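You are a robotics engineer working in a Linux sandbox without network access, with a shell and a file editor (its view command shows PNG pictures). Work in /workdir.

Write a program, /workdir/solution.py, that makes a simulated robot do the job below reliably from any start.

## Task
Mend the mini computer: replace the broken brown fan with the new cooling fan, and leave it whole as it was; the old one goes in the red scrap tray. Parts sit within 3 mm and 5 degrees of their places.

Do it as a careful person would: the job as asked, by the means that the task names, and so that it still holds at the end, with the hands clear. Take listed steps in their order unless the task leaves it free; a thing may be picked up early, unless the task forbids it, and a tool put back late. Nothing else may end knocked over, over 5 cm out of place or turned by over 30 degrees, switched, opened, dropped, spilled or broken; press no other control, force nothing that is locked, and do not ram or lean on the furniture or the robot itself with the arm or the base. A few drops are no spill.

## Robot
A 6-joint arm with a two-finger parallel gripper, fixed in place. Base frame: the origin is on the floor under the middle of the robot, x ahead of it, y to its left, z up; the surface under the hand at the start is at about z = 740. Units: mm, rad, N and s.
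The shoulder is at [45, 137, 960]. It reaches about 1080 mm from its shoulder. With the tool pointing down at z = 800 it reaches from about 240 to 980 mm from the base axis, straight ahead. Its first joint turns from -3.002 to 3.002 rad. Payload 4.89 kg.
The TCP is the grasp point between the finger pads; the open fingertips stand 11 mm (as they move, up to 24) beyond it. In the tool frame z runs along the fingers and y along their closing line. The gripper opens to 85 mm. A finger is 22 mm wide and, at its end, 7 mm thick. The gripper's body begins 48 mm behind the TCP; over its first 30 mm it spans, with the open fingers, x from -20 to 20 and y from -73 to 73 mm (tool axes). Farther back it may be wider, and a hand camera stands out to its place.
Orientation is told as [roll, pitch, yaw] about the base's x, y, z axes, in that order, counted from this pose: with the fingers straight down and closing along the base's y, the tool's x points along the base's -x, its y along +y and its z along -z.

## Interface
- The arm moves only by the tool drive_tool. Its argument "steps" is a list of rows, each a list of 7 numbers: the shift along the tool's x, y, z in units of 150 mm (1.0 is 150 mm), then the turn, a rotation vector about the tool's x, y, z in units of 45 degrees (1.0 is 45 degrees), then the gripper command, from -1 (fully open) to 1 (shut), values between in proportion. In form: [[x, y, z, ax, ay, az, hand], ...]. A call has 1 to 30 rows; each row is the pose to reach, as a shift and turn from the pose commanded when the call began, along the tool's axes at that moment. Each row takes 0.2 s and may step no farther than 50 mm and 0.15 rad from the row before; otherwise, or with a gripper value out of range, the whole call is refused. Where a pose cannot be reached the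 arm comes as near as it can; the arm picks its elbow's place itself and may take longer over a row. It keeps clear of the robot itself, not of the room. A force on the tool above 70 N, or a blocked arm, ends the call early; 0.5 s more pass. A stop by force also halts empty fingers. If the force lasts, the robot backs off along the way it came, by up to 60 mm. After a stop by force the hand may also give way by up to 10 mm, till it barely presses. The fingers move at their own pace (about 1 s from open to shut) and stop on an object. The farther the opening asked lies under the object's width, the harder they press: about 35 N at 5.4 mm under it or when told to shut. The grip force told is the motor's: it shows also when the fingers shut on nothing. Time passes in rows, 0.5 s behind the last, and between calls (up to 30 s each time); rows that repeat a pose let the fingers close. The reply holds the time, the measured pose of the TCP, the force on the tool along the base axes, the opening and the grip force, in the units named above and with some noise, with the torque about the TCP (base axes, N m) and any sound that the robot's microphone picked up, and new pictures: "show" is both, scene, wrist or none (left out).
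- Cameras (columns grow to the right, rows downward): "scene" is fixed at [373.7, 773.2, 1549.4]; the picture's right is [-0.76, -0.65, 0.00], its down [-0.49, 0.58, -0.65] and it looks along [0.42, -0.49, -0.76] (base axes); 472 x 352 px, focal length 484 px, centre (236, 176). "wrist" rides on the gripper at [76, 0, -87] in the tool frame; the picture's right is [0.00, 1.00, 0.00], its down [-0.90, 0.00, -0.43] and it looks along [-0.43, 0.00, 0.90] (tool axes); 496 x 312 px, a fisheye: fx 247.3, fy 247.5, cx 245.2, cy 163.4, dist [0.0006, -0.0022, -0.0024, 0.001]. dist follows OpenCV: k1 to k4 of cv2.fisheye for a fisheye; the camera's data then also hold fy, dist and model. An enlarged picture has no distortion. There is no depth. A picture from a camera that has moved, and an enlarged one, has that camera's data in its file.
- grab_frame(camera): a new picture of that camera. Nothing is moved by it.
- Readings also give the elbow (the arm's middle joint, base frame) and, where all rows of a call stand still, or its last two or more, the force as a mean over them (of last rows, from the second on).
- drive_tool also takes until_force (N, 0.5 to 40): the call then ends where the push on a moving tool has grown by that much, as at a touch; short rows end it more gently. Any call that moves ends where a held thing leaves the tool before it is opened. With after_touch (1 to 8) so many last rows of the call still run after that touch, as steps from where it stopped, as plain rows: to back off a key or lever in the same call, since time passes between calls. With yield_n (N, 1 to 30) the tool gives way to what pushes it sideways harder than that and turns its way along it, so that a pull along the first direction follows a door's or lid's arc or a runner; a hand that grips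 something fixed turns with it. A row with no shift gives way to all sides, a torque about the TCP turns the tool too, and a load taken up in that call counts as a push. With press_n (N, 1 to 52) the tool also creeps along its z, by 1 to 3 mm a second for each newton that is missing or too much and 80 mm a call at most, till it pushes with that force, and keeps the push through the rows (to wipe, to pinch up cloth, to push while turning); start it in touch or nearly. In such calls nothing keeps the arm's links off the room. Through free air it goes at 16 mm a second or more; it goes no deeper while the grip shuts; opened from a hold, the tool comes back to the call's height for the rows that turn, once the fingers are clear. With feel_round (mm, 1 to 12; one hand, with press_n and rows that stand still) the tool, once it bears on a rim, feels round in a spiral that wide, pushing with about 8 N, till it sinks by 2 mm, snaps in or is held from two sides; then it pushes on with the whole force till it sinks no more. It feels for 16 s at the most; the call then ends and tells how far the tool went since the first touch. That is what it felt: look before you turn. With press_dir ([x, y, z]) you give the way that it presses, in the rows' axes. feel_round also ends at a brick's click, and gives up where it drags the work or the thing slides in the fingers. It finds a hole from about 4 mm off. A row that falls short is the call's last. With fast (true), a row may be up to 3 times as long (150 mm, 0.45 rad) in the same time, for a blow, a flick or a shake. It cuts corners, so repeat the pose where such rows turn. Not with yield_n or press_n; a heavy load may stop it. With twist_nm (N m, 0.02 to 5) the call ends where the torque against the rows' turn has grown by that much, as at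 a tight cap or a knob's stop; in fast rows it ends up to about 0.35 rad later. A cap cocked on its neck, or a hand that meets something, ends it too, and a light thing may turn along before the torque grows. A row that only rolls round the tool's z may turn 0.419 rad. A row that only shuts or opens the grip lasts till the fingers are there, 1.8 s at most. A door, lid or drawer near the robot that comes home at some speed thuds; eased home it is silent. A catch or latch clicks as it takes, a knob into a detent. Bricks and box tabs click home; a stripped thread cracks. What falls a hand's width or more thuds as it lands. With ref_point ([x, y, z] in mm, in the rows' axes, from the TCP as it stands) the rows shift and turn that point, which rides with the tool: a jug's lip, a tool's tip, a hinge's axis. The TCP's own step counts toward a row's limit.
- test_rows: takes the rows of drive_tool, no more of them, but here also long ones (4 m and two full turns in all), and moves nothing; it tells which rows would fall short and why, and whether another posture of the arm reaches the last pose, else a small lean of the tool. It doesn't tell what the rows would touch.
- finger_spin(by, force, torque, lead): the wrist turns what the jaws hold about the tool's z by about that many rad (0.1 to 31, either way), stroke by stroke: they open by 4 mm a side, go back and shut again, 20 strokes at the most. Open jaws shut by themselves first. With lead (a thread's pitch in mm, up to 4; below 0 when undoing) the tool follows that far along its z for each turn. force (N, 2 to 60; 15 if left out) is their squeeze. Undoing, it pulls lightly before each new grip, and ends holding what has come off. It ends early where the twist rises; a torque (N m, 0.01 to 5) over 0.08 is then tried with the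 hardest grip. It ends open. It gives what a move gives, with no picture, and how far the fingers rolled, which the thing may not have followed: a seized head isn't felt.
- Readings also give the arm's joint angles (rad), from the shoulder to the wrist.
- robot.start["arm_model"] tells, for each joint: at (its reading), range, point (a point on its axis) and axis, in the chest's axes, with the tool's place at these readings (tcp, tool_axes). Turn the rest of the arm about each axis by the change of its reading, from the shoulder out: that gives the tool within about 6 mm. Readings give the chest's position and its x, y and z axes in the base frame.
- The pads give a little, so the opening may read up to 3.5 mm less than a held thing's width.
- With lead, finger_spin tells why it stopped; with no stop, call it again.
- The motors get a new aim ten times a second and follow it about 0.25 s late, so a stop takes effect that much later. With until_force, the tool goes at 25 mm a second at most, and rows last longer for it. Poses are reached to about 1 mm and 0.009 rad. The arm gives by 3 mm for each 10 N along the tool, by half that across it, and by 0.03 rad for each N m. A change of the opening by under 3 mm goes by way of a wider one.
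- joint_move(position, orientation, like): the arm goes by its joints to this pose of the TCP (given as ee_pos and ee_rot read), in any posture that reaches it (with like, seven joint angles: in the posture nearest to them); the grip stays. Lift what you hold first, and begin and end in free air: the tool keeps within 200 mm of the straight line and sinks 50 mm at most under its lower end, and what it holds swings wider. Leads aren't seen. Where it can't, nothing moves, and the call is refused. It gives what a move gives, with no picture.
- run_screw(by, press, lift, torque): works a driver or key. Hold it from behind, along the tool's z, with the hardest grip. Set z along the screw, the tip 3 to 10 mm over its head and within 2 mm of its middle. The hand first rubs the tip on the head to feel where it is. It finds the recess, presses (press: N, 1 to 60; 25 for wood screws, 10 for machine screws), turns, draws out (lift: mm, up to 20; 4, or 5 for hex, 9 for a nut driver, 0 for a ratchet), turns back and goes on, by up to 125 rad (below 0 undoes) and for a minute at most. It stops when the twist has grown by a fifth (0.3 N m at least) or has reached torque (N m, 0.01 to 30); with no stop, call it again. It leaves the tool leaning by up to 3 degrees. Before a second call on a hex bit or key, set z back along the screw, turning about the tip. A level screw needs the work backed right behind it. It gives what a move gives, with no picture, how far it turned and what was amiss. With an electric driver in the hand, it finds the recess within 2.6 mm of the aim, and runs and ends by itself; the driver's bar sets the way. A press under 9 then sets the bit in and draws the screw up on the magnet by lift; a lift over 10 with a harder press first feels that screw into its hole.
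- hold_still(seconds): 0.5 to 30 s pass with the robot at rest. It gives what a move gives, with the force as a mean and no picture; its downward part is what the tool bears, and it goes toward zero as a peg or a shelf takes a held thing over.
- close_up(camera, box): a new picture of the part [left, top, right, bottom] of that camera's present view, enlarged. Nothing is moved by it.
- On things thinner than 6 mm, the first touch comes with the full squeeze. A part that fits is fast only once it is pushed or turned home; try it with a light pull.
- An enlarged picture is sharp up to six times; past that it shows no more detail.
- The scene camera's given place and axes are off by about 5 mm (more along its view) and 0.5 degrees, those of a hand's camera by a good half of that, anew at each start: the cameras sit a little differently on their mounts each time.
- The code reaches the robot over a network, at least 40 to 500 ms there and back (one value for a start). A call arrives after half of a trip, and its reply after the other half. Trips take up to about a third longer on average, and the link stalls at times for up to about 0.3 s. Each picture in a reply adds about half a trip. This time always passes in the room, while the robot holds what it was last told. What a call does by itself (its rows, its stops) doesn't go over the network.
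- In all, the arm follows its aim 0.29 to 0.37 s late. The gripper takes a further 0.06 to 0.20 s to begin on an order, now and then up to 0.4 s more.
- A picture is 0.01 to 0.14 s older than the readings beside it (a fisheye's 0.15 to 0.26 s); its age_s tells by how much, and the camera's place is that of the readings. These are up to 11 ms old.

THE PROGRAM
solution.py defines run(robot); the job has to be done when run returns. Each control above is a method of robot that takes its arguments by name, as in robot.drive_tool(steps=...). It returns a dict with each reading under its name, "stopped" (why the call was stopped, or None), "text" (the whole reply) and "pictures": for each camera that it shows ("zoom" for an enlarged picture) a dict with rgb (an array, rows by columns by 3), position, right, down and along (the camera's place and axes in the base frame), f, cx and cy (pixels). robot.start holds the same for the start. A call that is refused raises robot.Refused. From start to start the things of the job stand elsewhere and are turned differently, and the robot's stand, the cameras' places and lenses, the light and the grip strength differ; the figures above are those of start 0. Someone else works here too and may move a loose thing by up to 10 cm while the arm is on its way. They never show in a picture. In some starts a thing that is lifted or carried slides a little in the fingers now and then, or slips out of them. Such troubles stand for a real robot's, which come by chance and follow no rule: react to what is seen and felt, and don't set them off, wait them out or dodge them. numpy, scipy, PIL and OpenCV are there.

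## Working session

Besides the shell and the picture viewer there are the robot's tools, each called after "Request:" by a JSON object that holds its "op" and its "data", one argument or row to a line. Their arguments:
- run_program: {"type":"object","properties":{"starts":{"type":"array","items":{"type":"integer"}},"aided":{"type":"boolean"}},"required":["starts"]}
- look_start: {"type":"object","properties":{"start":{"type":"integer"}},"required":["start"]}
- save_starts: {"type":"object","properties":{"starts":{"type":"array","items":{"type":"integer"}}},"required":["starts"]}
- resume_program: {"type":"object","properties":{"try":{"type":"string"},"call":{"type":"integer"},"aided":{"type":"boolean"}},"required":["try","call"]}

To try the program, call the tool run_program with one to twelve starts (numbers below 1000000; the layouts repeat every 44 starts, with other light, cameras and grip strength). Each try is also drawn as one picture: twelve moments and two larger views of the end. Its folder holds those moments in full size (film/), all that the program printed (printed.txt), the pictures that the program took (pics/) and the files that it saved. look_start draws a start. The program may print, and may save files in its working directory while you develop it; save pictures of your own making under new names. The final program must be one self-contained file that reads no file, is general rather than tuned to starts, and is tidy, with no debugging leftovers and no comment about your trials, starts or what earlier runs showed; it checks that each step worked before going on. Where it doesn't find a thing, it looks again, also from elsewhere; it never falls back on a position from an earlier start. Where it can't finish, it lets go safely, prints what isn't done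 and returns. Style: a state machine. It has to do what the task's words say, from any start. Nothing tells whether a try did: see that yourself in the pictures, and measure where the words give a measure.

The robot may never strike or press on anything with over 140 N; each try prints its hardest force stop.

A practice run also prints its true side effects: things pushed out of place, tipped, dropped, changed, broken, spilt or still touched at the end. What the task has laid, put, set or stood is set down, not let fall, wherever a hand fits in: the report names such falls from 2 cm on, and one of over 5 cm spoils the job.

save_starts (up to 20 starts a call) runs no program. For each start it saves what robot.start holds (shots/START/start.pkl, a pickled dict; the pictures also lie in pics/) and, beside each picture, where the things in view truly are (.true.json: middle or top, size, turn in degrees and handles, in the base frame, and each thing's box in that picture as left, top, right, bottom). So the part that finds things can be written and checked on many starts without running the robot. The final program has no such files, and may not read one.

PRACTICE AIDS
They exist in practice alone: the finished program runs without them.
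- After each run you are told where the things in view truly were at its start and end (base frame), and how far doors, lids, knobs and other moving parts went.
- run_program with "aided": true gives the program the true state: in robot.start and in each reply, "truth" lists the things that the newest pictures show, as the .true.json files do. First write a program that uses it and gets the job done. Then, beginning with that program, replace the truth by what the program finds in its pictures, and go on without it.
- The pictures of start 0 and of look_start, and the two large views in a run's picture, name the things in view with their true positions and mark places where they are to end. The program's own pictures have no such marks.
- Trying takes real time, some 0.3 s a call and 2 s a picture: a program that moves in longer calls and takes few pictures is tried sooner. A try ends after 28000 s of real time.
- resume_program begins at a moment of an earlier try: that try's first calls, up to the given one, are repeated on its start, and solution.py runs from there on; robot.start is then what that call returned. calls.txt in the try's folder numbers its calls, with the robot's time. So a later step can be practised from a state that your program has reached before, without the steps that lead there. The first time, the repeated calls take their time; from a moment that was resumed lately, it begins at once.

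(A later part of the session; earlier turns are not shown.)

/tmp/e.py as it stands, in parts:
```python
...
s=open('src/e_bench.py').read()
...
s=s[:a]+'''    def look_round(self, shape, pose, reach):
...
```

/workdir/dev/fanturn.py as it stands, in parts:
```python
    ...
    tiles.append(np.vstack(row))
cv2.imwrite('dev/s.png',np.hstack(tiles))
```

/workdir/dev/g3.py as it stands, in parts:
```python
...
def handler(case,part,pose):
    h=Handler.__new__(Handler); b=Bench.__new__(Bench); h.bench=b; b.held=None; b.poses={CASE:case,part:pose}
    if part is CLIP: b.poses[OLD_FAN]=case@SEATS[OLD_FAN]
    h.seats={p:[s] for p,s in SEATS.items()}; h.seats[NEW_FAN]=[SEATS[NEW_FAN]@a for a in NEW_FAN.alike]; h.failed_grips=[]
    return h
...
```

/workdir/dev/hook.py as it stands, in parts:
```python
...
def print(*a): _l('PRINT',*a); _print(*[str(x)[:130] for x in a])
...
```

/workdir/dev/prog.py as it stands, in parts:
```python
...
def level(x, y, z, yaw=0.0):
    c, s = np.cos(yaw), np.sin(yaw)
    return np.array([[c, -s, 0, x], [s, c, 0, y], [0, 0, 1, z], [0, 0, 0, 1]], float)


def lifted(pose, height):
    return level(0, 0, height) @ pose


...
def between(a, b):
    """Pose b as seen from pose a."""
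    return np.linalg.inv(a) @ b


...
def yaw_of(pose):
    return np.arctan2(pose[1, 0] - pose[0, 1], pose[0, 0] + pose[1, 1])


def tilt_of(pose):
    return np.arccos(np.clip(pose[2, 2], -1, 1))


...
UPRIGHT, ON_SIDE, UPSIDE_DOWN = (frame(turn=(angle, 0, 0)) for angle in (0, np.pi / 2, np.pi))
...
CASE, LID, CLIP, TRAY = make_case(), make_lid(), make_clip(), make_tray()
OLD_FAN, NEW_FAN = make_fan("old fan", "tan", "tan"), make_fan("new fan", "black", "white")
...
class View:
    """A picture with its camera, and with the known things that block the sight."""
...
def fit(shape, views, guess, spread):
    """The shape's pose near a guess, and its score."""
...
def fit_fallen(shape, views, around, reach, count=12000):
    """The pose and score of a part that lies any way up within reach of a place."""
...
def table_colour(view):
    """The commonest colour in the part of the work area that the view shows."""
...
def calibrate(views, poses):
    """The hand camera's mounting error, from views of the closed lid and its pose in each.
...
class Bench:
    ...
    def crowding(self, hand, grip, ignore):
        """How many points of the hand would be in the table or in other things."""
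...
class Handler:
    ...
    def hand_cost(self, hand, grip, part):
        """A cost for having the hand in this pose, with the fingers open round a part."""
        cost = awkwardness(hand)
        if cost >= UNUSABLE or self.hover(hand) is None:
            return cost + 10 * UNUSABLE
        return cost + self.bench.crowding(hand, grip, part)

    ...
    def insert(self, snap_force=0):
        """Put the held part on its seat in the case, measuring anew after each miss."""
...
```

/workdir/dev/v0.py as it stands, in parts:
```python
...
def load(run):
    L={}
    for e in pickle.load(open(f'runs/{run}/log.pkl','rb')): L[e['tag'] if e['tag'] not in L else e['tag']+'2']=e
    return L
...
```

Request:
{"op": "run_program", "data": {
  "starts": [176,177,178,179,180,181,182,183,184,185,186,187]
}}

```text
start 176: the program ran to its end; ended at 275 s after 143 calls; force stops 0; side effects: none; picture: runs/034_start176/film.png
truly, at the start (base frame, mm): mini computer case middle [781.0, 527.0, 770.0], turned -123.0 degrees; cooling fan middle [688.0, 366.0, 747.0], turned -113.0 degrees; vented lid middle [781.0, 527.0, 805.0], turned -123.0 degrees; red scrap tray top [765.0, 236.0, 744.0], turned 76.0 degrees; red scrap tray middle [765.0, 236.0, 752.0], turned 76.0 degrees
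truly, at the end (base frame, mm): mini computer case middle [781.0, 527.0, 770.0], turned -123.0 degrees; vented lid middle [781.0, 527.0, 805.0], turned -123.0 degrees; broken brown fan middle [766.0, 236.0, 751.0], turned -104.0 degrees; red scrap tray top [765.0, 236.0, 744.0], turned 76.0 degrees; red scrap tray middle [765.0, 236.0, 752.0], turned 76.0 degrees
Done: the new fan is in, the computer is closed and the old fan is in the tray.

start 177: the program ran to its end; ended at 335 s after 143 calls; force stops 0; side effects: none; picture: runs/034_start177/film.png
truly, at the start (base frame, mm): mini computer case middle [699.0, 642.0, 770.0], turned -110.0 degrees; cooling fan middle [675.0, 477.0, 747.0], turned -67.0 degrees; vented lid middle [699.0, 642.0, 805.0], turned -110.0 degrees; red scrap tray top [600.0, 237.0, 744.0], turned -76.0 degrees; red scrap tray middle [600.0, 237.0, 752.0], turned -76.0 degrees
truly, at the end (base frame, mm): mini computer case middle [699.0, 642.0, 770.0], turned -110.0 degrees; vented lid middle [699.0, 642.0, 805.0], turned -110.0 degrees; broken brown fan middle [602.0, 237.0, 751.0], turned -76.0 degrees; red scrap tray top [600.0, 237.0, 744.0], turned -76.0 degrees; red scrap tray middle [600.0, 237.0, 752.0], turned -76.0 degrees
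Done: the new fan is in, the computer is closed and the old fan is in the tray.

start 178: the program ran to its end; ended at 273 s after 145 calls; force stops 0; side effects: none; picture: runs/034_start178/film.png
truly, at the start (base frame, mm): mini computer case middle [544.0, 437.0, 770.0], turned -36.0 degrees; cooling fan middle [586.0, 267.0, 747.0], turned 97.0 degrees; vented lid middle [544.0, 437.0, 805.0], turned -36.0 degrees; red scrap tray top [775.0, 346.0, 744.0], turned -78.0 degrees; red scrap tray middle [775.0, 346.0, 752.0], turned -78.0 degrees
truly, at the end (base frame, mm): mini computer case middle [543.0, 437.0, 770.0], turned -36.0 degrees; vented lid middle [543.0, 437.0, 805.0], turned -36.0 degrees; broken brown fan middle [773.0, 346.0, 751.0], turned -78.0 degrees; red scrap tray top [775.0, 346.0, 744.0], turned -78.0 degrees; red scrap tray middle [775.0, 346.0, 752.0], turned -78.0 degrees
Done: the new fan is in, the computer is closed and the old fan is in the tray.

start 179: the program ran to its end; ended at 346 s after 147 calls; force stops 0; side effects: none; picture: runs/034_start179/film.png
truly, at the start (base frame, mm): mini computer case middle [602.0, 616.0, 770.0], turned -134.0 degrees; cooling fan middle [669.0, 430.0, 747.0], turned 39.0 degrees; vented lid middle [602.0, 616.0, 805.0], turned -134.0 degrees; red scrap tray top [610.0, 267.0, 744.0], turned -122.0 degrees; red scrap tray middle [610.0, 267.0, 752.0], turned -122.0 degrees
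truly, at the end (base frame, mm): mini computer case middle [601.0, 616.0, 770.0], turned -134.0 degrees; vented lid middle [601.0, 616.0, 805.0], turned -134.0 degrees; broken brown fan middle [610.0, 268.0, 751.0], turned -122.0 degrees; red scrap tray top [610.0, 267.0, 744.0], turned -122.0 degrees; red scrap tray middle [610.0, 267.0, 752.0], turned -122.0 degrees
Done: the new fan is in, the computer is closed and the old fan is in the tray.

start 180: the program ran to its end; ended at 298 s after 143 calls; force stops 0; side effects: none; picture: runs/034_start180/film.png
truly, at the start (base frame, mm): mini computer case middle [649.0, 488.0, 770.0], turned -117.0 degrees; cooling fan middle [509.0, 232.0, 747.0], turned 58.0 degrees; vented lid middle [649.0, 488.0, 805.0], turned -117.0 degrees; red scrap tray top [672.0, 168.0, 744.0], turned -126.0 degrees; red scrap tray middle [672.0, 168.0, 752.0], turned -126.0 degrees
truly, at the end (base frame, mm): mini computer case middle [649.0, 488.0, 770.0], turned -117.0 degrees; vented lid middle [649.0, 488.0, 805.0], turned -117.0 degrees; broken brown fan middle [677.0, 165.0, 751.0], turned -126.0 degrees; red scrap tray top [672.0, 168.0, 744.0], turned -126.0 degrees; red scrap tray middle [672.0, 168.0, 752.0], turned -126.0 degrees
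Done: the new fan is in, the computer is closed and the old fan is in the tray.

start 181: the program ran to its end; ended at 310 s after 155 calls; force stops 0; side effects: none; picture: runs/034_start181/film.png
truly, at the start (base frame, mm): mini computer case middle [658.0, 525.0, 770.0], turned -147.0 degrees; cooling fan middle [778.0, 353.0, 747.0], turned -58.0 degrees; vented lid middle [658.0, 525.0, 805.0], turned -147.0 degrees; red scrap tray top [802.0, 188.0, 744.0], turned -81.0 degrees
truly, at the end (base frame, mm): mini computer case middle [658.0, 524.0, 770.0], turned -148.0 degrees; vented lid middle [658.0, 524.0, 805.0], turned -147.0 degrees; broken brown fan middle [802.0, 188.0, 751.0], turned -81.0 degrees; red scrap tray top [802.0, 188.0, 744.0], turned -81.0 degrees; red scrap tray middle [802.0, 188.0, 752.0], turned -81.0 degrees
Trouble with the step to fit the new fan: the new fan is no longer between the fingers
Done: the new fan is in, the computer is closed and the old fan is in the tray.

start 182: the program ran to its end; ended at 286 s after 140 calls; force stops 0; side effects: none; picture: runs/034_start182/film.png
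truly, at the start (base frame, mm): mini computer case middle [703.0, 490.0, 770.0], turned -165.0 degrees; cooling fan middle [527.0, 382.0, 747.0], turned 16.0 degrees; vented lid middle [703.0, 490.0, 805.0], turned -165.0 degrees; red scrap tray top [669.0, 197.0, 744.0], turned 71.0 degrees; red scrap tray middle [669.0, 197.0, 752.0], turned 71.0 degrees
truly, at the end (base frame, mm): mini computer case middle [703.0, 490.0, 770.0], turned -165.0 degrees; vented lid middle [703.0, 490.0, 805.0], turned -165.0 degrees; broken brown fan middle [672.0, 196.0, 751.0], turned 71.0 degrees; red scrap tray top [669.0, 197.0, 744.0], turned 71.0 degrees; red scrap tray middle [669.0, 197.0, 752.0], turned 71.0 degrees
Done: the new fan is in, the computer is closed and the old fan is in the tray.

start 183: the program ran to its end; ended at 307 s after 142 calls; force stops 0; side effects: none; picture: runs/034_start183/film.png
truly, at the start (base frame, mm): mini computer case middle [702.0, 540.0, 770.0], turned -38.0 degrees; cooling fan middle [732.0, 369.0, 747.0], turned -168.0 degrees; vented lid middle [702.0, 540.0, 805.0], turned -38.0 degrees; red scrap tray top [624.0, 207.0, 744.0], turned -103.0 degrees
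truly, at the end (base frame, mm): mini computer case middle [702.0, 540.0, 770.0], turned -38.0 degrees; vented lid middle [702.0, 540.0, 805.0], turned -38.0 degrees; broken brown fan middle [630.0, 207.0, 751.0], turned -103.0 degrees; red scrap tray top [624.0, 207.0, 744.0], turned -103.0 degrees; red scrap tray middle [624.0, 207.0, 752.0], turned -103.0 degrees
Done: the new fan is in, the computer is closed and the old fan is in the tray.

start 184: the program ran to its end; ended at 323 s after 141 calls; force stops 0; side effects: none; picture: runs/034_start184/film.png
truly, at the start (base frame, mm): mini computer case middle [523.0, 478.0, 770.0], turned -92.0 degrees; cooling fan middle [743.0, 436.0, 747.0], turned -52.0 degrees; vented lid middle [523.0, 478.0, 805.0], turned -92.0 degrees; red scrap tray top [553.0, 239.0, 744.0], turned -52.0 degrees; red scrap tray middle [553.0, 239.0, 752.0], turned -52.0 degrees
truly, at the end (base frame, mm): mini computer case middle [523.0, 478.0, 770.0], turned -92.0 degrees; vented lid middle [523.0, 478.0, 805.0], turned -92.0 degrees; broken brown fan middle [552.0, 238.0, 751.0], turned -52.0 degrees; red scrap tray top [553.0, 239.0, 744.0], turned -52.0 degrees; red scrap tray middle [553.0, 239.0, 752.0], turned -52.0 degrees
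Done: the new fan is in, the computer is closed and the old fan is in the tray.

start 185: the program ran to its end; ended at 330 s after 142 calls; force stops 0; side effects: none; picture: runs/034_start185/film.png
truly, at the start (base frame, mm): mini computer case middle [495.0, 573.0, 770.0], turned -115.0 degrees; cooling fan middle [533.0, 400.0, 747.0], turned 80.0 degrees; vented lid middle [495.0, 573.0, 805.0], turned -115.0 degrees; red scrap tray top [697.0, 443.0, 744.0], turned -81.0 degrees; red scrap tray middle [697.0, 443.0, 752.0], turned -81.0 degrees
truly, at the end (base frame, mm): mini computer case middle [494.0, 572.0, 770.0], turned -115.0 degrees; vented lid middle [494.0, 572.0, 805.0], turned -114.0 degrees; broken brown fan middle [698.0, 443.0, 751.0], turned -81.0 degrees; red scrap tray top [697.0, 443.0, 744.0], turned -81.0 degrees; red scrap tray middle [697.0, 443.0, 752.0], turned -81.0 degrees
Done: the new fan is in, the computer is closed and the old fan is in the tray.

start 186: the program ran to its end; ended at 300 s after 147 calls; force stops 0; side effects: none; picture: runs/034_start186/film.png
truly, at the start (base frame, mm): mini computer case middle [809.0, 525.0, 770.0], turned -70.0 degrees; cooling fan middle [679.0, 294.0, 747.0], turned 175.0 degrees; vented lid middle [809.0, 525.0, 805.0], turned -70.0 degrees; red scrap tray top [817.0, 310.0, 744.0], turned 86.0 degrees
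truly, at the end (base frame, mm): mini computer case middle [809.0, 525.0, 770.0], turned -70.0 degrees; vented lid middle [809.0, 525.0, 805.0], turned -70.0 degrees; broken brown fan middle [818.0, 309.0, 751.0], turned -94.0 degrees; red scrap tray top [817.0, 310.0, 744.0], turned 86.0 degrees; red scrap tray middle [817.0, 310.0, 752.0], turned 86.0 degrees
Done: the new fan is in, the computer is closed and the old fan is in the tray.

start 187: the program ran to its end; ended at 374 s after 175 calls; force stops 0; side effects: none; picture: runs/034_start187/film.png
truly, at the start (base frame, mm): mini computer case middle [694.0, 551.0, 770.0], turned -38.0 degrees; cooling fan middle [754.0, 349.0, 747.0], turned 157.0 degrees; vented lid middle [694.0, 551.0, 805.0], turned -38.0 degrees; red scrap tray top [661.0, 156.0, 744.0], turned -91.0 degrees
truly, at the end (base frame, mm): mini computer case middle [694.0, 551.0, 770.0], turned -38.0 degrees; vented lid middle [694.0, 551.0, 805.0], turned -38.0 degrees; broken brown fan middle [661.0, 156.0, 751.0], turned -91.0 degrees; red scrap tray top [661.0, 156.0, 744.0], turned -91.0 degrees; red scrap tray middle [661.0, 156.0, 752.0], turned -91.0 degrees
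Trouble with the step to put the clip back: the clip is no longer between the fingers
Trouble with the step to put the clip back: stopped in row 7: the held thing left the tool; the commanded pose is now the measured one
Done: the new fan is in, the computer is closed and the old fan is in the tray.
```

Request:
{"op": "run_program", "data": {
  "starts": [188,189,190,191,192,193,194,195,196,197,198,199]
}}

```text
start 188: the program ran to its end; ended at 303 s after 144 calls; force stops 0; side effects: none; picture: runs/035_start188/film.png
truly, at the start (base frame, mm): mini computer case middle [718.0, 487.0, 770.0], turned -95.0 degrees; cooling fan middle [645.0, 301.0, 747.0], turned -162.0 degrees; vented lid middle [718.0, 487.0, 805.0], turned -95.0 degrees; red scrap tray top [686.0, 163.0, 744.0], turned -141.0 degrees
truly, at the end (base frame, mm): mini computer case middle [718.0, 487.0, 770.0], turned -95.0 degrees; vented lid middle [718.0, 487.0, 805.0], turned -95.0 degrees; broken brown fan middle [687.0, 163.0, 751.0], turned -141.0 degrees; red scrap tray top [686.0, 163.0, 744.0], turned -141.0 degrees; red scrap tray middle [686.0, 163.0, 752.0], turned -141.0 degrees; computer leaflet middle [950.0, 322.0, 873.0], turned -88.0 degrees
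Done: the new fan is in, the computer is closed and the old fan is in the tray.

start 189: the program ran to its end; ended at 348 s after 153 calls; force stops 0; side effects: none; picture: runs/035_start189/film.png
truly, at the start (base frame, mm): mini computer case middle [606.0, 492.0, 770.0], turned -87.0 degrees; cooling fan middle [749.0, 249.0, 747.0], turned -32.0 degrees; vented lid middle [606.0, 492.0, 805.0], turned -87.0 degrees; red scrap tray top [591.0, 275.0, 744.0], turned -34.0 degrees; red scrap tray middle [591.0, 275.0, 752.0], turned -34.0 degrees
truly, at the end (base frame, mm): mini computer case middle [605.0, 492.0, 770.0], turned -86.0 degrees; vented lid middle [605.0, 492.0, 805.0], turned -87.0 degrees; broken brown fan middle [591.0, 277.0, 751.0], turned -34.0 degrees; red scrap tray top [591.0, 275.0, 744.0], turned -34.0 degrees; red scrap tray middle [591.0, 275.0, 752.0], turned -34.0 degrees
Trouble with the step to put the clip back: the clip is no longer between the fingers
Done: the new fan is in, the computer is closed and the old fan is in the tray.

start 190: the program ran to its end; ended at 275 s after 142 calls; force stops 0; side effects: none; picture: runs/035_start190/film.png
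truly, at the start (base frame, mm): mini computer case middle [701.0, 413.0, 770.0], turned -3.0 degrees; cooling fan middle [615.0, 217.0, 747.0], turned -94.0 degrees; vented lid middle [701.0, 413.0, 805.0], turned -3.0 degrees; red scrap tray top [761.0, 184.0, 744.0], turned -116.0 degrees
truly, at the end (base frame, mm): mini computer case middle [700.0, 413.0, 770.0], turned -3.0 degrees; vented lid middle [700.0, 413.0, 805.0], turned -3.0 degrees; broken brown fan middle [761.0, 184.0, 751.0], turned -115.0 degrees; red scrap tray top [761.0, 184.0, 744.0], turned -116.0 degrees; red scrap tray middle [761.0, 184.0, 752.0], turned -116.0 degrees
Done: the new fan is in, the computer is closed and the old fan is in the tray.

start 191: the program ran to its end; ended at 279 s after 143 calls; force stops 0; side effects: none; picture: runs/035_start191/film.png
truly, at the start (base frame, mm): mini computer case middle [765.0, 461.0, 770.0], turned -64.0 degrees; cooling fan middle [683.0, 244.0, 747.0], turned -136.0 degrees; vented lid middle [765.0, 461.0, 805.0], turned -64.0 degrees; red scrap tray top [685.0, 76.0, 744.0], turned -105.0 degrees; red scrap tray middle [685.0, 76.0, 752.0], turned -105.0 degrees
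truly, at the end (base frame, mm): mini computer case middle [765.0, 462.0, 770.0], turned -64.0 degrees; vented lid middle [765.0, 462.0, 805.0], turned -64.0 degrees; broken brown fan middle [686.0, 76.0, 751.0], turned -104.0 degrees; red scrap tray top [685.0, 76.0, 744.0], turned -105.0 degrees; red scrap tray middle [685.0, 76.0, 752.0], turned -105.0 degrees
Done: the new fan is in, the computer is closed and the old fan is in the tray.

start 192: the program ran to its end; ended at 1248 s after 340 calls; force stops 0; side effects: none; picture: runs/035_start192/film.png
truly, at the start (base frame, mm): mini computer case middle [629.0, 474.0, 770.0], turned -97.0 degrees; cooling fan middle [655.0, 210.0, 747.0], turned -124.0 degrees; vented lid middle [629.0, 474.0, 805.0], turned -97.0 degrees; red scrap tray top [809.0, 266.0, 744.0], turned -144.0 degrees
truly, at the end (base frame, mm): mini computer case middle [627.0, 474.0, 770.0], turned -98.0 degrees; cooling fan middle [655.0, 210.0, 747.0], turned -124.0 degrees; blue fan clip middle [520.0, 241.0, 747.0], turned -97.0 degrees; vented lid middle [399.0, 411.0, 752.0], turned -97.0 degrees; broken brown fan middle [662.0, 433.0, 771.0], turned -98.0 degrees; red scrap tray top [809.0, 266.0, 744.0], turned -144.0 degrees; red scrap tray middle [809.0, 266.0, 752.0], turned -144.0 degrees
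Trouble with the step to put the old fan in the tray: stopped in row 11: the held thing left the tool; the commanded pose is now the measured one
Trouble with the step to put the old fan in the tray: the fingers met something on their way to the old fan
Trouble with the step to put the old fan in the tray: the fingers met something on their way to the old fan
Trouble with the step to put the old fan in the tray: the fingers met something on their way to the old fan
Trouble with the step to put the old fan in the tray: the fingers met something on their way to the old fan
Trouble with the step to put the old fan in the tray: the fingers met something on their way to the old fan
Trouble with the step to put the old fan in the tray: the fingers missed the old fan
Trouble with the step to put the old fan in the tray: the fingers met something on their way to the old fan
Trouble with the step to put the old fan in the tray: the fingers met something on their way to the old fan
Trouble with the step to put the old fan in the tray: the fingers met something on their way to the old fan
Trouble with the step to put the old fan in the tray: the fingers met something on their way to the old fan
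Trouble with the step to put the old fan in the tray: the fingers met something on their way to the old fan
Not done: put the old fan in the tray; fit the new fan; put the clip back; put the lid back; check the result

start 193: the program ran to its end; ended at 378 s after 163 calls; force stops 0; side effects: none; picture: runs/035_start193/film.png
truly, at the start (base frame, mm): mini computer case middle [664.0, 681.0, 770.0], turned -59.0 degrees; cooling fan middle [679.0, 444.0, 747.0], turned 95.0 degrees; vented lid middle [664.0, 681.0, 805.0], turned -59.0 degrees; red scrap tray top [668.0, 310.0, 744.0], turned -69.0 degrees
truly, at the end (base frame, mm): mini computer case middle [664.0, 681.0, 770.0], turned -59.0 degrees; vented lid middle [664.0, 681.0, 805.0], turned -59.0 degrees; broken brown fan middle [669.0, 310.0, 751.0], turned -69.0 degrees; red scrap tray top [668.0, 310.0, 744.0], turned -69.0 degrees; red scrap tray middle [668.0, 310.0, 752.0], turned -69.0 degrees
Trouble with the step to put the clip back: stopped in row 7: the held thing left the tool; the commanded pose is now the measured one
Done: the new fan is in, the computer is closed and the old fan is in the tray.

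start 194: the program ran to its end; ended at 331 s after 152 calls; force stops 0; side effects: none; picture: runs/035_start194/film.png
truly, at the start (base frame, mm): mini computer case middle [723.0, 507.0, 770.0], turned -52.0 degrees; cooling fan middle [731.0, 302.0, 747.0], turned -3.0 degrees; vented lid middle [723.0, 507.0, 805.0], turned -52.0 degrees; red scrap tray top [771.0, 167.0, 744.0], turned -78.0 degrees
truly, at the end (base frame, mm): mini computer case middle [723.0, 507.0, 770.0], turned -52.0 degrees; vented lid middle [723.0, 507.0, 805.0], turned -52.0 degrees; broken brown fan middle [773.0, 167.0, 751.0], turned -78.0 degrees; red scrap tray top [771.0, 167.0, 744.0], turned -78.0 degrees; red scrap tray middle [771.0, 167.0, 752.0], turned -78.0 degrees
Trouble with the step to put the clip back: the clip is no longer between the fingers
Done: the new fan is in, the computer is closed and the old fan is in the tray.

start 195: the program ran to its end; ended at 295 s after 139 calls; force stops 0; side effects: none; picture: runs/035_start195/film.png
truly, at the start (base frame, mm): mini computer case middle [608.0, 441.0, 770.0], turned -118.0 degrees; cooling fan middle [762.0, 429.0, 747.0], turned -98.0 degrees; vented lid middle [608.0, 441.0, 805.0], turned -118.0 degrees; red scrap tray top [877.0, 203.0, 744.0], turned -124.0 degrees
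truly, at the end (base frame, mm): mini computer case middle [607.0, 441.0, 770.0], turned -118.0 degrees; vented lid middle [607.0, 441.0, 805.0], turned -117.0 degrees; broken brown fan middle [877.0, 203.0, 751.0], turned -123.0 degrees; red scrap tray top [877.0, 203.0, 744.0], turned -124.0 degrees; red scrap tray middle [877.0, 203.0, 752.0], turned -124.0 degrees
Done: the new fan is in, the computer is closed and the old fan is in the tray.

start 196: the program ran to its end; ended at 303 s after 142 calls; force stops 0; side effects: none; picture: runs/035_start196/film.png
truly, at the start (base frame, mm): mini computer case middle [732.0, 546.0, 770.0], turned -40.0 degrees; cooling fan middle [743.0, 268.0, 747.0], turned 148.0 degrees; vented lid middle [732.0, 546.0, 805.0], turned -40.0 degrees; red scrap tray top [573.0, 279.0, 744.0], turned 9.0 degrees; red scrap tray middle [573.0, 279.0, 752.0], turned 9.0 degrees
truly, at the end (base frame, mm): mini computer case middle [732.0, 546.0, 770.0], turned -40.0 degrees; vented lid middle [732.0, 546.0, 805.0], turned -40.0 degrees; broken brown fan middle [574.0, 277.0, 751.0], turned 9.0 degrees; red scrap tray top [573.0, 279.0, 744.0], turned 9.0 degrees; red scrap tray middle [573.0, 279.0, 752.0], turned 9.0 degrees
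Done: the new fan is in, the computer is closed and the old fan is in the tray.

start 197: the program ran to its end; ended at 357 s after 162 calls; force stops 0; side effects: none; picture: runs/035_start197/film.png
truly, at the start (base frame, mm): mini computer case middle [720.0, 427.0, 770.0], turned -141.0 degrees; cooling fan middle [508.0, 309.0, 747.0], turned -56.0 degrees; vented lid middle [720.0, 427.0, 805.0], turned -141.0 degrees; red scrap tray top [658.0, 170.0, 744.0], turned -114.0 degrees
truly, at the end (base frame, mm): mini computer case middle [720.0, 427.0, 770.0], turned -141.0 degrees; vented lid middle [720.0, 427.0, 805.0], turned -141.0 degrees; broken brown fan middle [655.0, 170.0, 751.0], turned -114.0 degrees; red scrap tray top [658.0, 170.0, 744.0], turned -114.0 degrees; red scrap tray middle [658.0, 170.0, 752.0], turned -114.0 degrees
Trouble with the step to put the lid back: stopped in row 7: the held thing left the tool; the commanded pose is now the measured one
Done: the new fan is in, the computer is closed and the old fan is in the tray.

start 198: the program ran to its end; ended at 270 s after 140 calls; force stops 0; side effects: none; picture: runs/035_start198/film.png
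truly, at the start (base frame, mm): mini computer case middle [818.0, 67.0, 770.0], turned -163.0 degrees; cooling fan middle [888.0, -199.0, 747.0], turned 85.0 degrees; vented lid middle [818.0, 67.0, 805.0], turned -163.0 degrees; red scrap tray top [716.0, -174.0, 744.0], turned -156.0 degrees; red scrap tray middle [716.0, -174.0, 752.0], turned -156.0 degrees
truly, at the end (base frame, mm): mini computer case middle [818.0, 67.0, 770.0], turned -163.0 degrees; vented lid middle [818.0, 67.0, 805.0], turned -163.0 degrees; broken brown fan middle [718.0, -176.0, 751.0], turned -156.0 degrees; red scrap tray top [716.0, -174.0, 744.0], turned -156.0 degrees; red scrap tray middle [716.0, -174.0, 752.0], turned -156.0 degrees
Done: the new fan is in, the computer is closed and the old fan is in the tray.

start 199: the program ran to its end; ended at 295 s after 140 calls; force stops 0; side effects: none; picture: runs/035_start199/film.png
truly, at the start (base frame, mm): mini computer case middle [573.0, 471.0, 770.0], turned -82.0 degrees; cooling fan middle [718.0, 319.0, 747.0], turned -81.0 degrees; vented lid middle [573.0, 471.0, 805.0], turned -82.0 degrees; red scrap tray top [621.0, 173.0, 744.0], turned -98.0 degrees
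truly, at the end (base frame, mm): mini computer case middle [573.0, 472.0, 770.0], turned -82.0 degrees; vented lid middle [573.0, 472.0, 805.0], turned -82.0 degrees; broken brown fan middle [622.0, 173.0, 751.0], turned -98.0 degrees; red scrap tray top [621.0, 173.0, 744.0], turned -98.0 degrees; red scrap tray middle [621.0, 173.0, 752.0], turned -98.0 degrees
Done: the new fan is in, the computer is closed and the old fan is in the tray.
```

```bash
cd /workdir; ls runs/035_start192/pics | wc -l; ls runs/035_start192/pics | sed -n '1,200p' | tr '\n' ' ' | cut -c1-3000; echo; sed -n 68,125p runs/035_start192/calls.txt | tr '\n' ';'
```

```text
262
000_scene.json 000_scene.png 000_wrist.json 000_wrist.png 001_scene.json 001_scene.png 002_zoom.json 002_zoom.png 003_zoom.json 003_zoom.png 004_zoom.json 004_zoom.png 005_zoom.json 005_zoom.png 006_zoom.json 006_zoom.png 009_wrist.json 009_wrist.png 010_zoom.json 010_zoom.png 011_zoom.json 011_zoom.png 012_zoom.json 012_zoom.png 013_zoom.json 013_zoom.png 014_zoom.json 014_zoom.png 017_wrist.json 017_wrist.png 018_zoom.json 018_zoom.png 021_wrist.json 021_wrist.png 023_zoom.json 023_zoom.png 026_zoom.json 026_zoom.png 028_zoom.json 028_zoom.png 031_zoom.json 031_zoom.png 035_zoom.json 035_zoom.png 040_zoom.json 040_zoom.png 043_zoom.json 043_zoom.png 052_zoom.json 052_zoom.png 055_zoom.json 055_zoom.png 056_zoom.json 056_zoom.png 057_zoom.json 057_zoom.png 061_zoom.json 061_zoom.png 066_zoom.json 066_zoom.png 069_zoom.json 069_zoom.png 077_zoom.json 077_zoom.png 079_zoom.json 079_zoom.png 082_zoom.json 082_zoom.png 087_zoom.json 087_zoom.png 092_zoom.json 092_zoom.png 102_zoom.json 102_zoom.png 105_zoom.json 105_zoom.png 107_zoom.json 107_zoom.png 110_zoom.json 110_zoom.png 112_zoom.json 112_zoom.png 115_zoom.json 115_zoom.png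 118_zoom.json 118_zoom.png 127_zoom.json 127_zoom.png 130_zoom.json 130_zoom.png 132_zoom.json 132_zoom.png 135_zoom.json 135_zoom.png 137_zoom.json 137_zoom.png 139_zoom.json 139_zoom.png 142_zoom.json 142_zoom.png 144_zoom.json 144_zoom.png 146_zoom.json 146_zoom.png 149_zoom.json 149_zoom.png 151_zoom.json 151_zoom.png 153_zoom.json 153_zoom.png 156_zoom.json 156_zoom.png 165_zoom.json 165_zoom.png 167_zoom.json 167_zoom.png 169_zoom.json 169_zoom.png 172_zoom.json 172_zoom.png 174_zoom.json 174_zoom.png 176_zoom.json 176_zoom.png 180_zoom.json 180_zoom.png 188_zoom.json 188_zoom.png 190_zoom.json 190_zoom.png 192_zoom.json 192_zoom.png 195_zoom.json 195_zoom.png 197_zoom.json 197_zoom.png 199_zoom.json 199_zoom.png 202_zoom.json 202_zoom.png 209_zoom.json 209_zoom.png 211_zoom.json 211_zoom.png 214_zoom.json 214_zoom.png 216_zoom.json 216_zoom.png 218_zoom.json 218_zoom.png 220_zoom.json 220_zoom.png 223_zoom.json 223_zoom.png 231_zoom.json 231_zoom.png 233_zoom.json 233_zoom.png 236_zoom.json 236_zoom.png 238_zoom.json 238_zoom.png 240_zoom.json 240_zoom.png 242_zoom.json 242_zoom.png 246_zoom.json 246_zoom.png 257_zoom.json 257_zoom.png 259_zoom.json 259_zoom.png 261_zoom.json 261_zoom.png 263_zoom.json 263_zoom.png 265_zoom.json 265_zoom.png 268_zoom.json 268_zoom.png 271_zoom.json 271_zoom.png 280_zoom.json 280_zoom.png 282_zoom.json 282_zoom.png 284_zoom.json 284_zoom.png 286_zoom.json 286_zoom.png 289_zoom.json 289_zoom.png 291_zoom.json 291_zoom.png 293_zoom.json 293_zoom.png 295_zoom.json 295_zoom.png 297_zoom.json 297_zoom.png 

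68 133.5 s drive_tool;69 133.7 s close_up;70 136.7 s drive_tool;71 139.2 s drive_tool;72 141.3 s drive_tool;73 141.5 s close_up;74 145.2 s drive_tool;75 146.3 s joint_move;76 148.4 s drive_tool;77 150.7 s drive_tool;78 151.8 s joint_move;79 153.6 s drive_tool;80 157.9 s drive_tool;81 158.1 s close_up;82 164.3 s drive_tool;83 164.6 s close_up;84 170.8 s drive_tool;85 171.0 s close_up;86 187.7 s drive_tool;87 187.9 s close_up;88 194.2 s drive_tool;89 194.4 s close_up;90 200.6 s drive_tool;91 200.8 s close_up;92 219.4 s drive_tool;93 219.6 s close_up;94 224.1 s drive_tool;95 225.4 s drive_tool;96 229.4 s drive_tool;97 231.7 s drive_tool;98 232.8 s joint_move;99 234.5 s drive_tool;100 239.4 s drive_tool;101 239.7 s close_up;102 245.9 s drive_tool;103 246.1 s close_up;104 252.4 s drive_tool;105 252.6 s close_up;106 268.2 s drive_tool;107 268.5 s close_up;108 274.7 s drive_tool;109 274.9 s close_up;110 281.2 s drive_tool;111 281.4 s close_up;112 297.3 s drive_tool;113 297.6 s close_up;114 303.8 s drive_tool;115 304.0 s close_up;116 310.3 s drive_tool;117 310.5 s close_up;118 326.2 s drive_tool;119 326.4 s close_up;120 332.6 s drive_tool;121 332.8 s close_up;122 339.1 s drive_tool;123 339.3 s close_up;124 358.6 s drive_tool;125 358.8 s close_up;
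```

View /workdir/runs/035_start192/film.png

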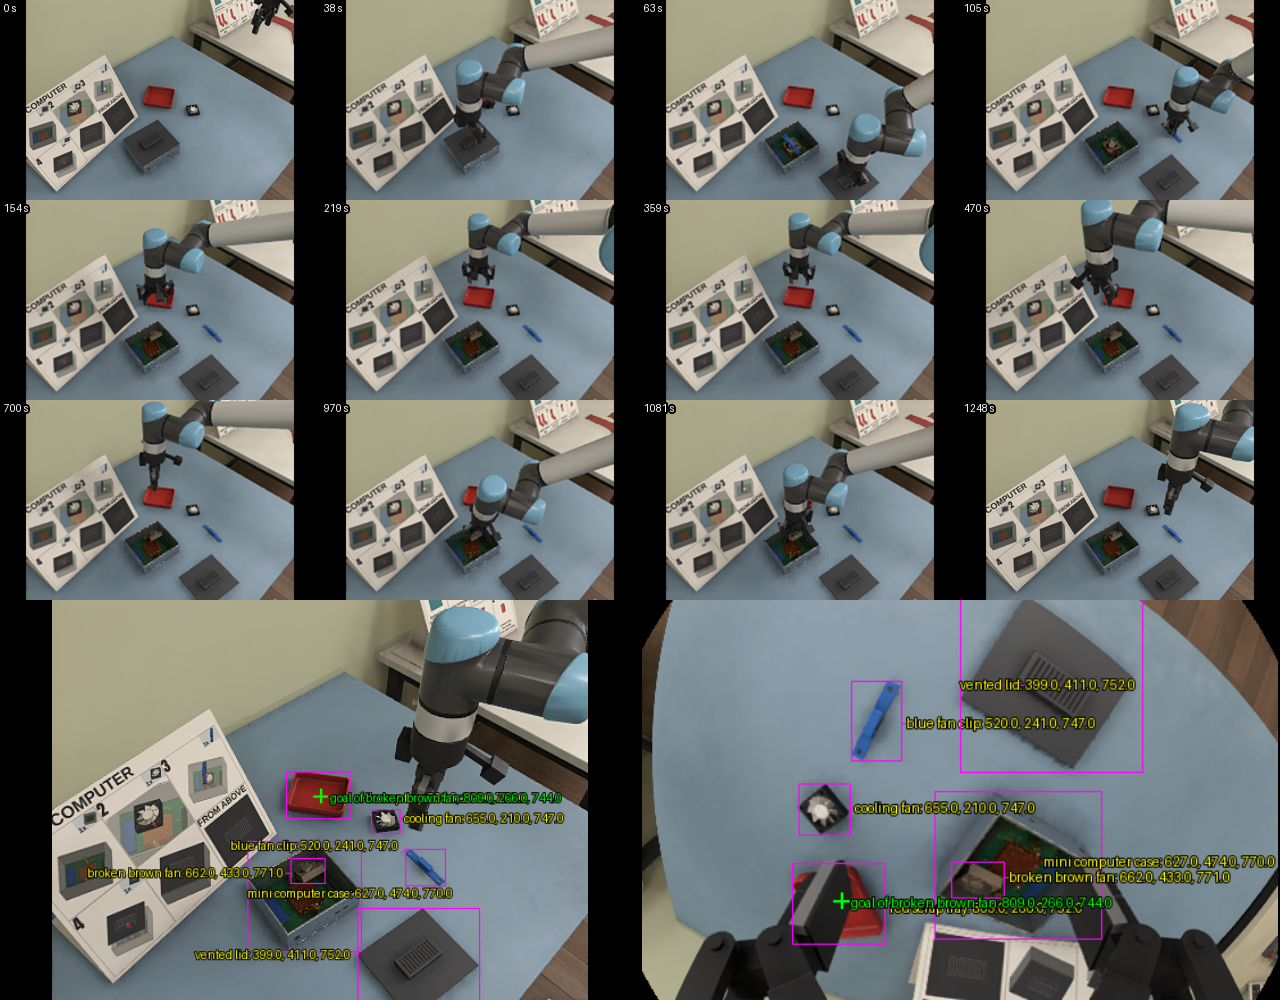

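```bash
cd /workdir && python3 - <<'E'
import cv2,numpy as np,glob
fs=[f'runs/035_start192/pics/{n:03d}_zoom.png' for n in (87,92,102,105,107,110,112,115,118,289,291,293)]
ims=[]
for f in fs:
    im=cv2.imread(f); s=380/max(im.shape[:2]); im=cv2.resize(im,None,fx=s,fy=s,interpolation=cv2.INTER_AREA)
    c=np.zeros((380,380,3),np.uint8); c[:im.shape[0],:im.shape[1]]=(255*(im/255.)**.7).astype(np.uint8); cv2.putText(c,f[-12:-9],(3,16),0,.6,(0,255,255),1); ims.append(c)
cv2.imwrite('dev/s.png',np.vstack([np.hstack(ims[i:i+4]) for i in (0,4,8)]))
E
```

```text
(no output)
```

View /workdir/dev/s.png

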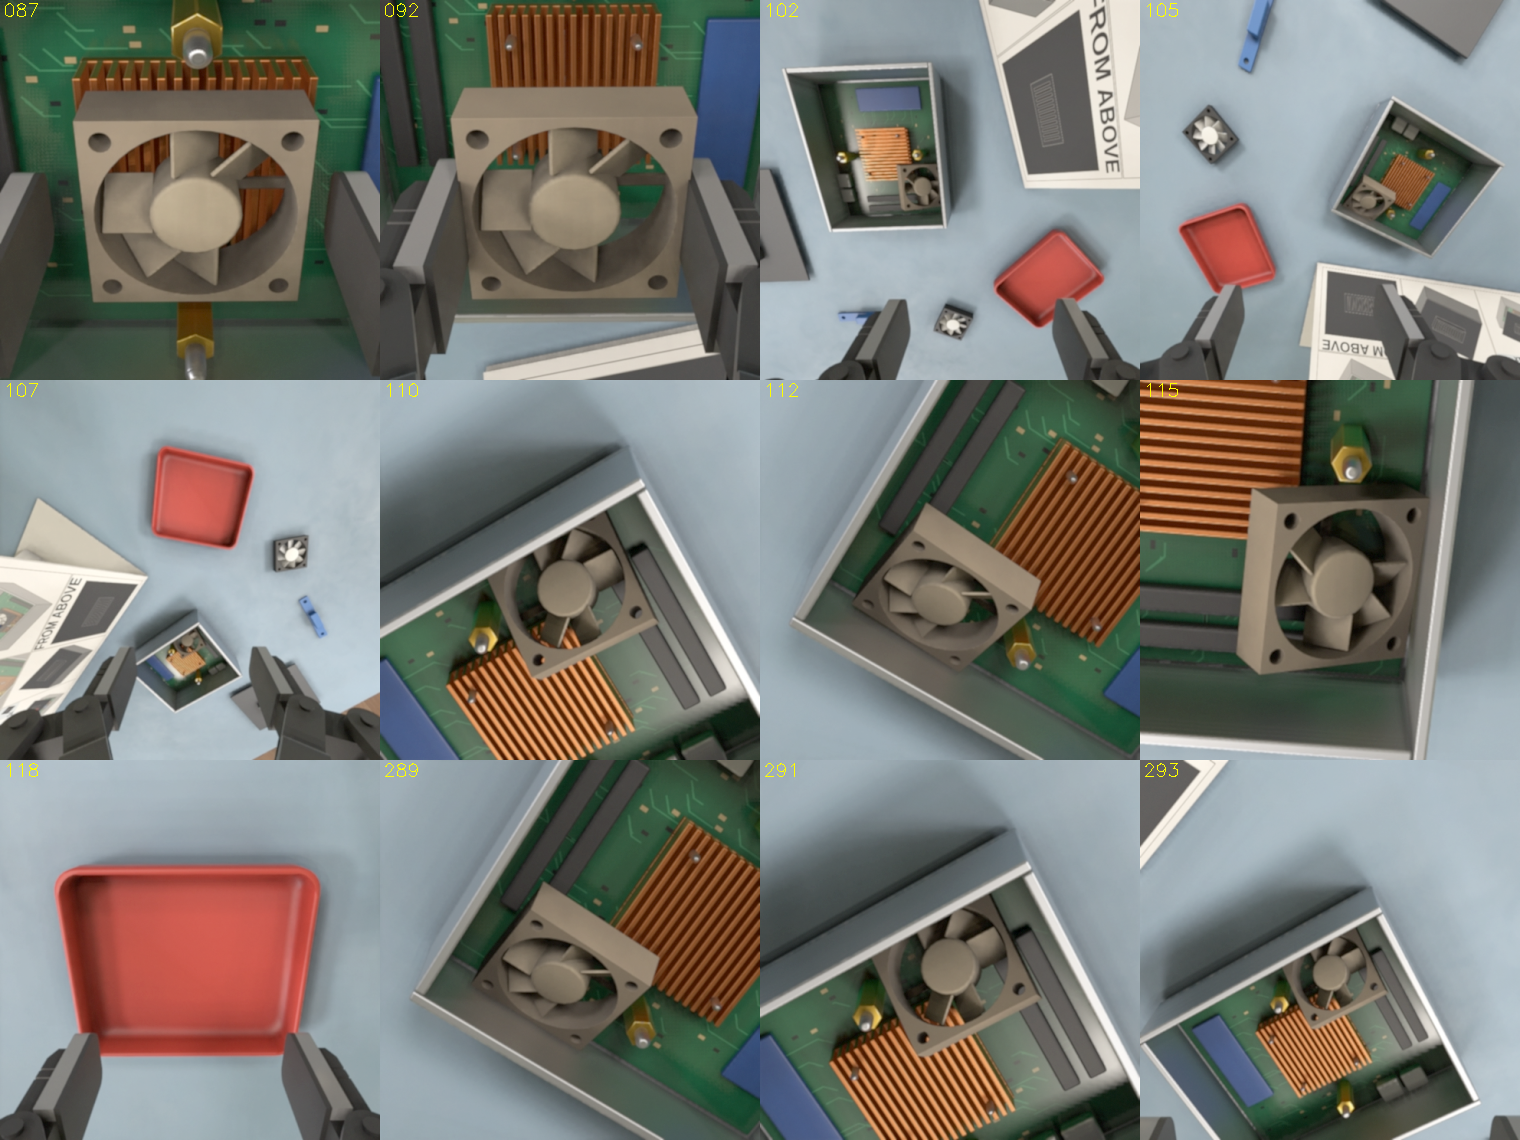

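```bash
cd /workdir && cat runs/035_start192/pics/023_zoom.json | head -c 600; echo; cat > dev/off.py <<'E'
# poses for a resume, from the pictures of a try that ran without the logging hook
import sys,json,pickle; sys.path.insert(0,'dev')
from g3 import *
d='runs/035_start192/pics/'
def pic(n):
    p=json.load(open(d+n+'.json')); p['rgb']=cv2.imread(d+n+'.png')[:,:,::-1].copy(); return p
tc=table_colour(View(pic('009_wrist')))
lid=level(629,474,805,np.radians(-97))
vs=[View(pic('%03d_zoom'%n),UPRIGHT,tc) for n in (23,26,28)]
F=[fit(LID,[v],lid,(6,6,6,.005,.005,.06)) for v in vs]; print([round(float(f[1]),2) for f in F])
mount,lid,r=calibrate(vs,[f[0] for f in F]); print(np.round(mount[:3,3],1),r,np.round(lid[:3,3],1))
case=max((fit(CASE,[View(pic('%03d_zoom'%n),mount,tc)],lifted(lid,-35)@a,(3,3,0,0,0,.03)) for n in (55,56) for a in LID.alike),key=lambda f:f[1]); print(np.round(case[0][:3,3],1),np.degrees(yaw_of(case[0])),case[1]); case=case[0]
fan,q=fit_fallen(OLD_FAN,[View(pic('%03d_zoom'%n),mount,tc,(),case) for n in (110,112,115)],np.array([662.,433,771]),15)
p=between(case,fan); print(np.round(p[:3,3],1),np.degrees(yaw_of(p)),np.degrees(tilt_of(p)),q,np.round(p[:3,2],2))
pickle.dump((mount,tc,case,fan),open('dev/p192.pkl','wb'))
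L=pickle.load(open('dev/landed.pkl','rb')); L=[l for l in L if l[0]!='035_start192']+[('035_start192','old fan',case,fan,'failed')]; pickle.dump(L,open('dev/landed.pkl','wb'))
h=handler(case,OLD_FAN,fan)
R=sorted(((h.hand_cost(fan@g.hand,g,OLD_FAN)+g.cost,h.bench.crowding(fan@g.hand,g,OLD_FAN),k) for k,g in enumerate(OLD_FAN.grips) if tilt_of(fan@g.hand)<.9))
for c,cr,k in R[:14]:
    g=OLD_FAN.grips[k]; t=between(case,fan@g.hand); print('%.0f'%c,'crowd',cr,'o',g.opening,np.round(t[:3,3]),'z',np.round(t[:3,2],2),'y',np.round(t[:3,1],2))
E
python3 dev/off.py
```

```text
{"position": [512.7, 450.4, 987.6], "right": [0.1192, 0.9929, -0.0001], "down": [0.8954, -0.1076, 0.4321], "along": [0.4291, -0.0516, -0.9018], "f": 453.9, "cx": 157.7, "cy": 234.2, "age_s": 0.187}
[0.92, 0.92, 0.91]
[-0.9 -0.4  4.3] 0.2764140858006232 [629.6 473.4 805. ]
[628.6 473.3 770. ] -97.27129036421569 0.747954395118984
[36.  39.8  0.7] 177.66215822852442 29.770152625589937 0.7505902717720377 [0.02 0.5  0.87]
49 crowd 35 o 57.0 [35. 19. 33.] z [-0.01 -0.26  0.96] y [-1.    0.04 -0.  ]
51 crowd 35 o 57.0 [35. 19. 33.] z [-0.01 -0.26  0.96] y [ 1.   -0.04  0.  ]
54 crowd 37 o 57.0 [35. 15. 33.] z [-0.02 -0.5   0.86] y [-1.    0.04 -0.  ]
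55 crowd 45 o 66.0 [35. 19. 33.] z [-0.01 -0.26  0.96] y [-1.    0.04 -0.  ]
56 crowd 37 o 57.0 [35. 15. 33.] z [-0.02 -0.5   0.86] y [ 1.   -0.04  0.  ]
57 crowd 45 o 66.0 [35. 19. 33.] z [-0.01 -0.26  0.96] y [ 1.   -0.04  0.  ]
58 crowd 50 o 66.0 [35. 24. 32.] z [-0. -0.  1.] y [-1.    0.04 -0.  ]
58 crowd 46 o 57.0 [35. 24. 32.] z [-0. -0.  1.] y [-1.    0.04 -0.  ]
59 crowd 47 o 66.0 [35. 15. 33.] z [-0.02 -0.5   0.86] y [-1.    0.04 -0.  ]
59 crowd 50 o 66.0 [35. 24. 32.] z [-0. -0.  1.] y [ 1.   -0.04  0.  ]
60 crowd 46 o 57.0 [35. 24. 32.] z [-0. -0.  1.] y [ 1.   -0.04  0.  ]
60 crowd 51 o 66.0 [23. 49. 17.] z [0.27 0.47 0.84] y [-0.04 -0.87  0.5 ]
60 crowd 50 o 66.0 [28. 50. 17.] z [0.51 0.41 0.75] y [-0.04 -0.87  0.5 ]
61 crowd 53 o 66.0 [30. 49. 17.] z [0.27 0.47 0.84] y [-0.04 -0.87  0.5 ]
```

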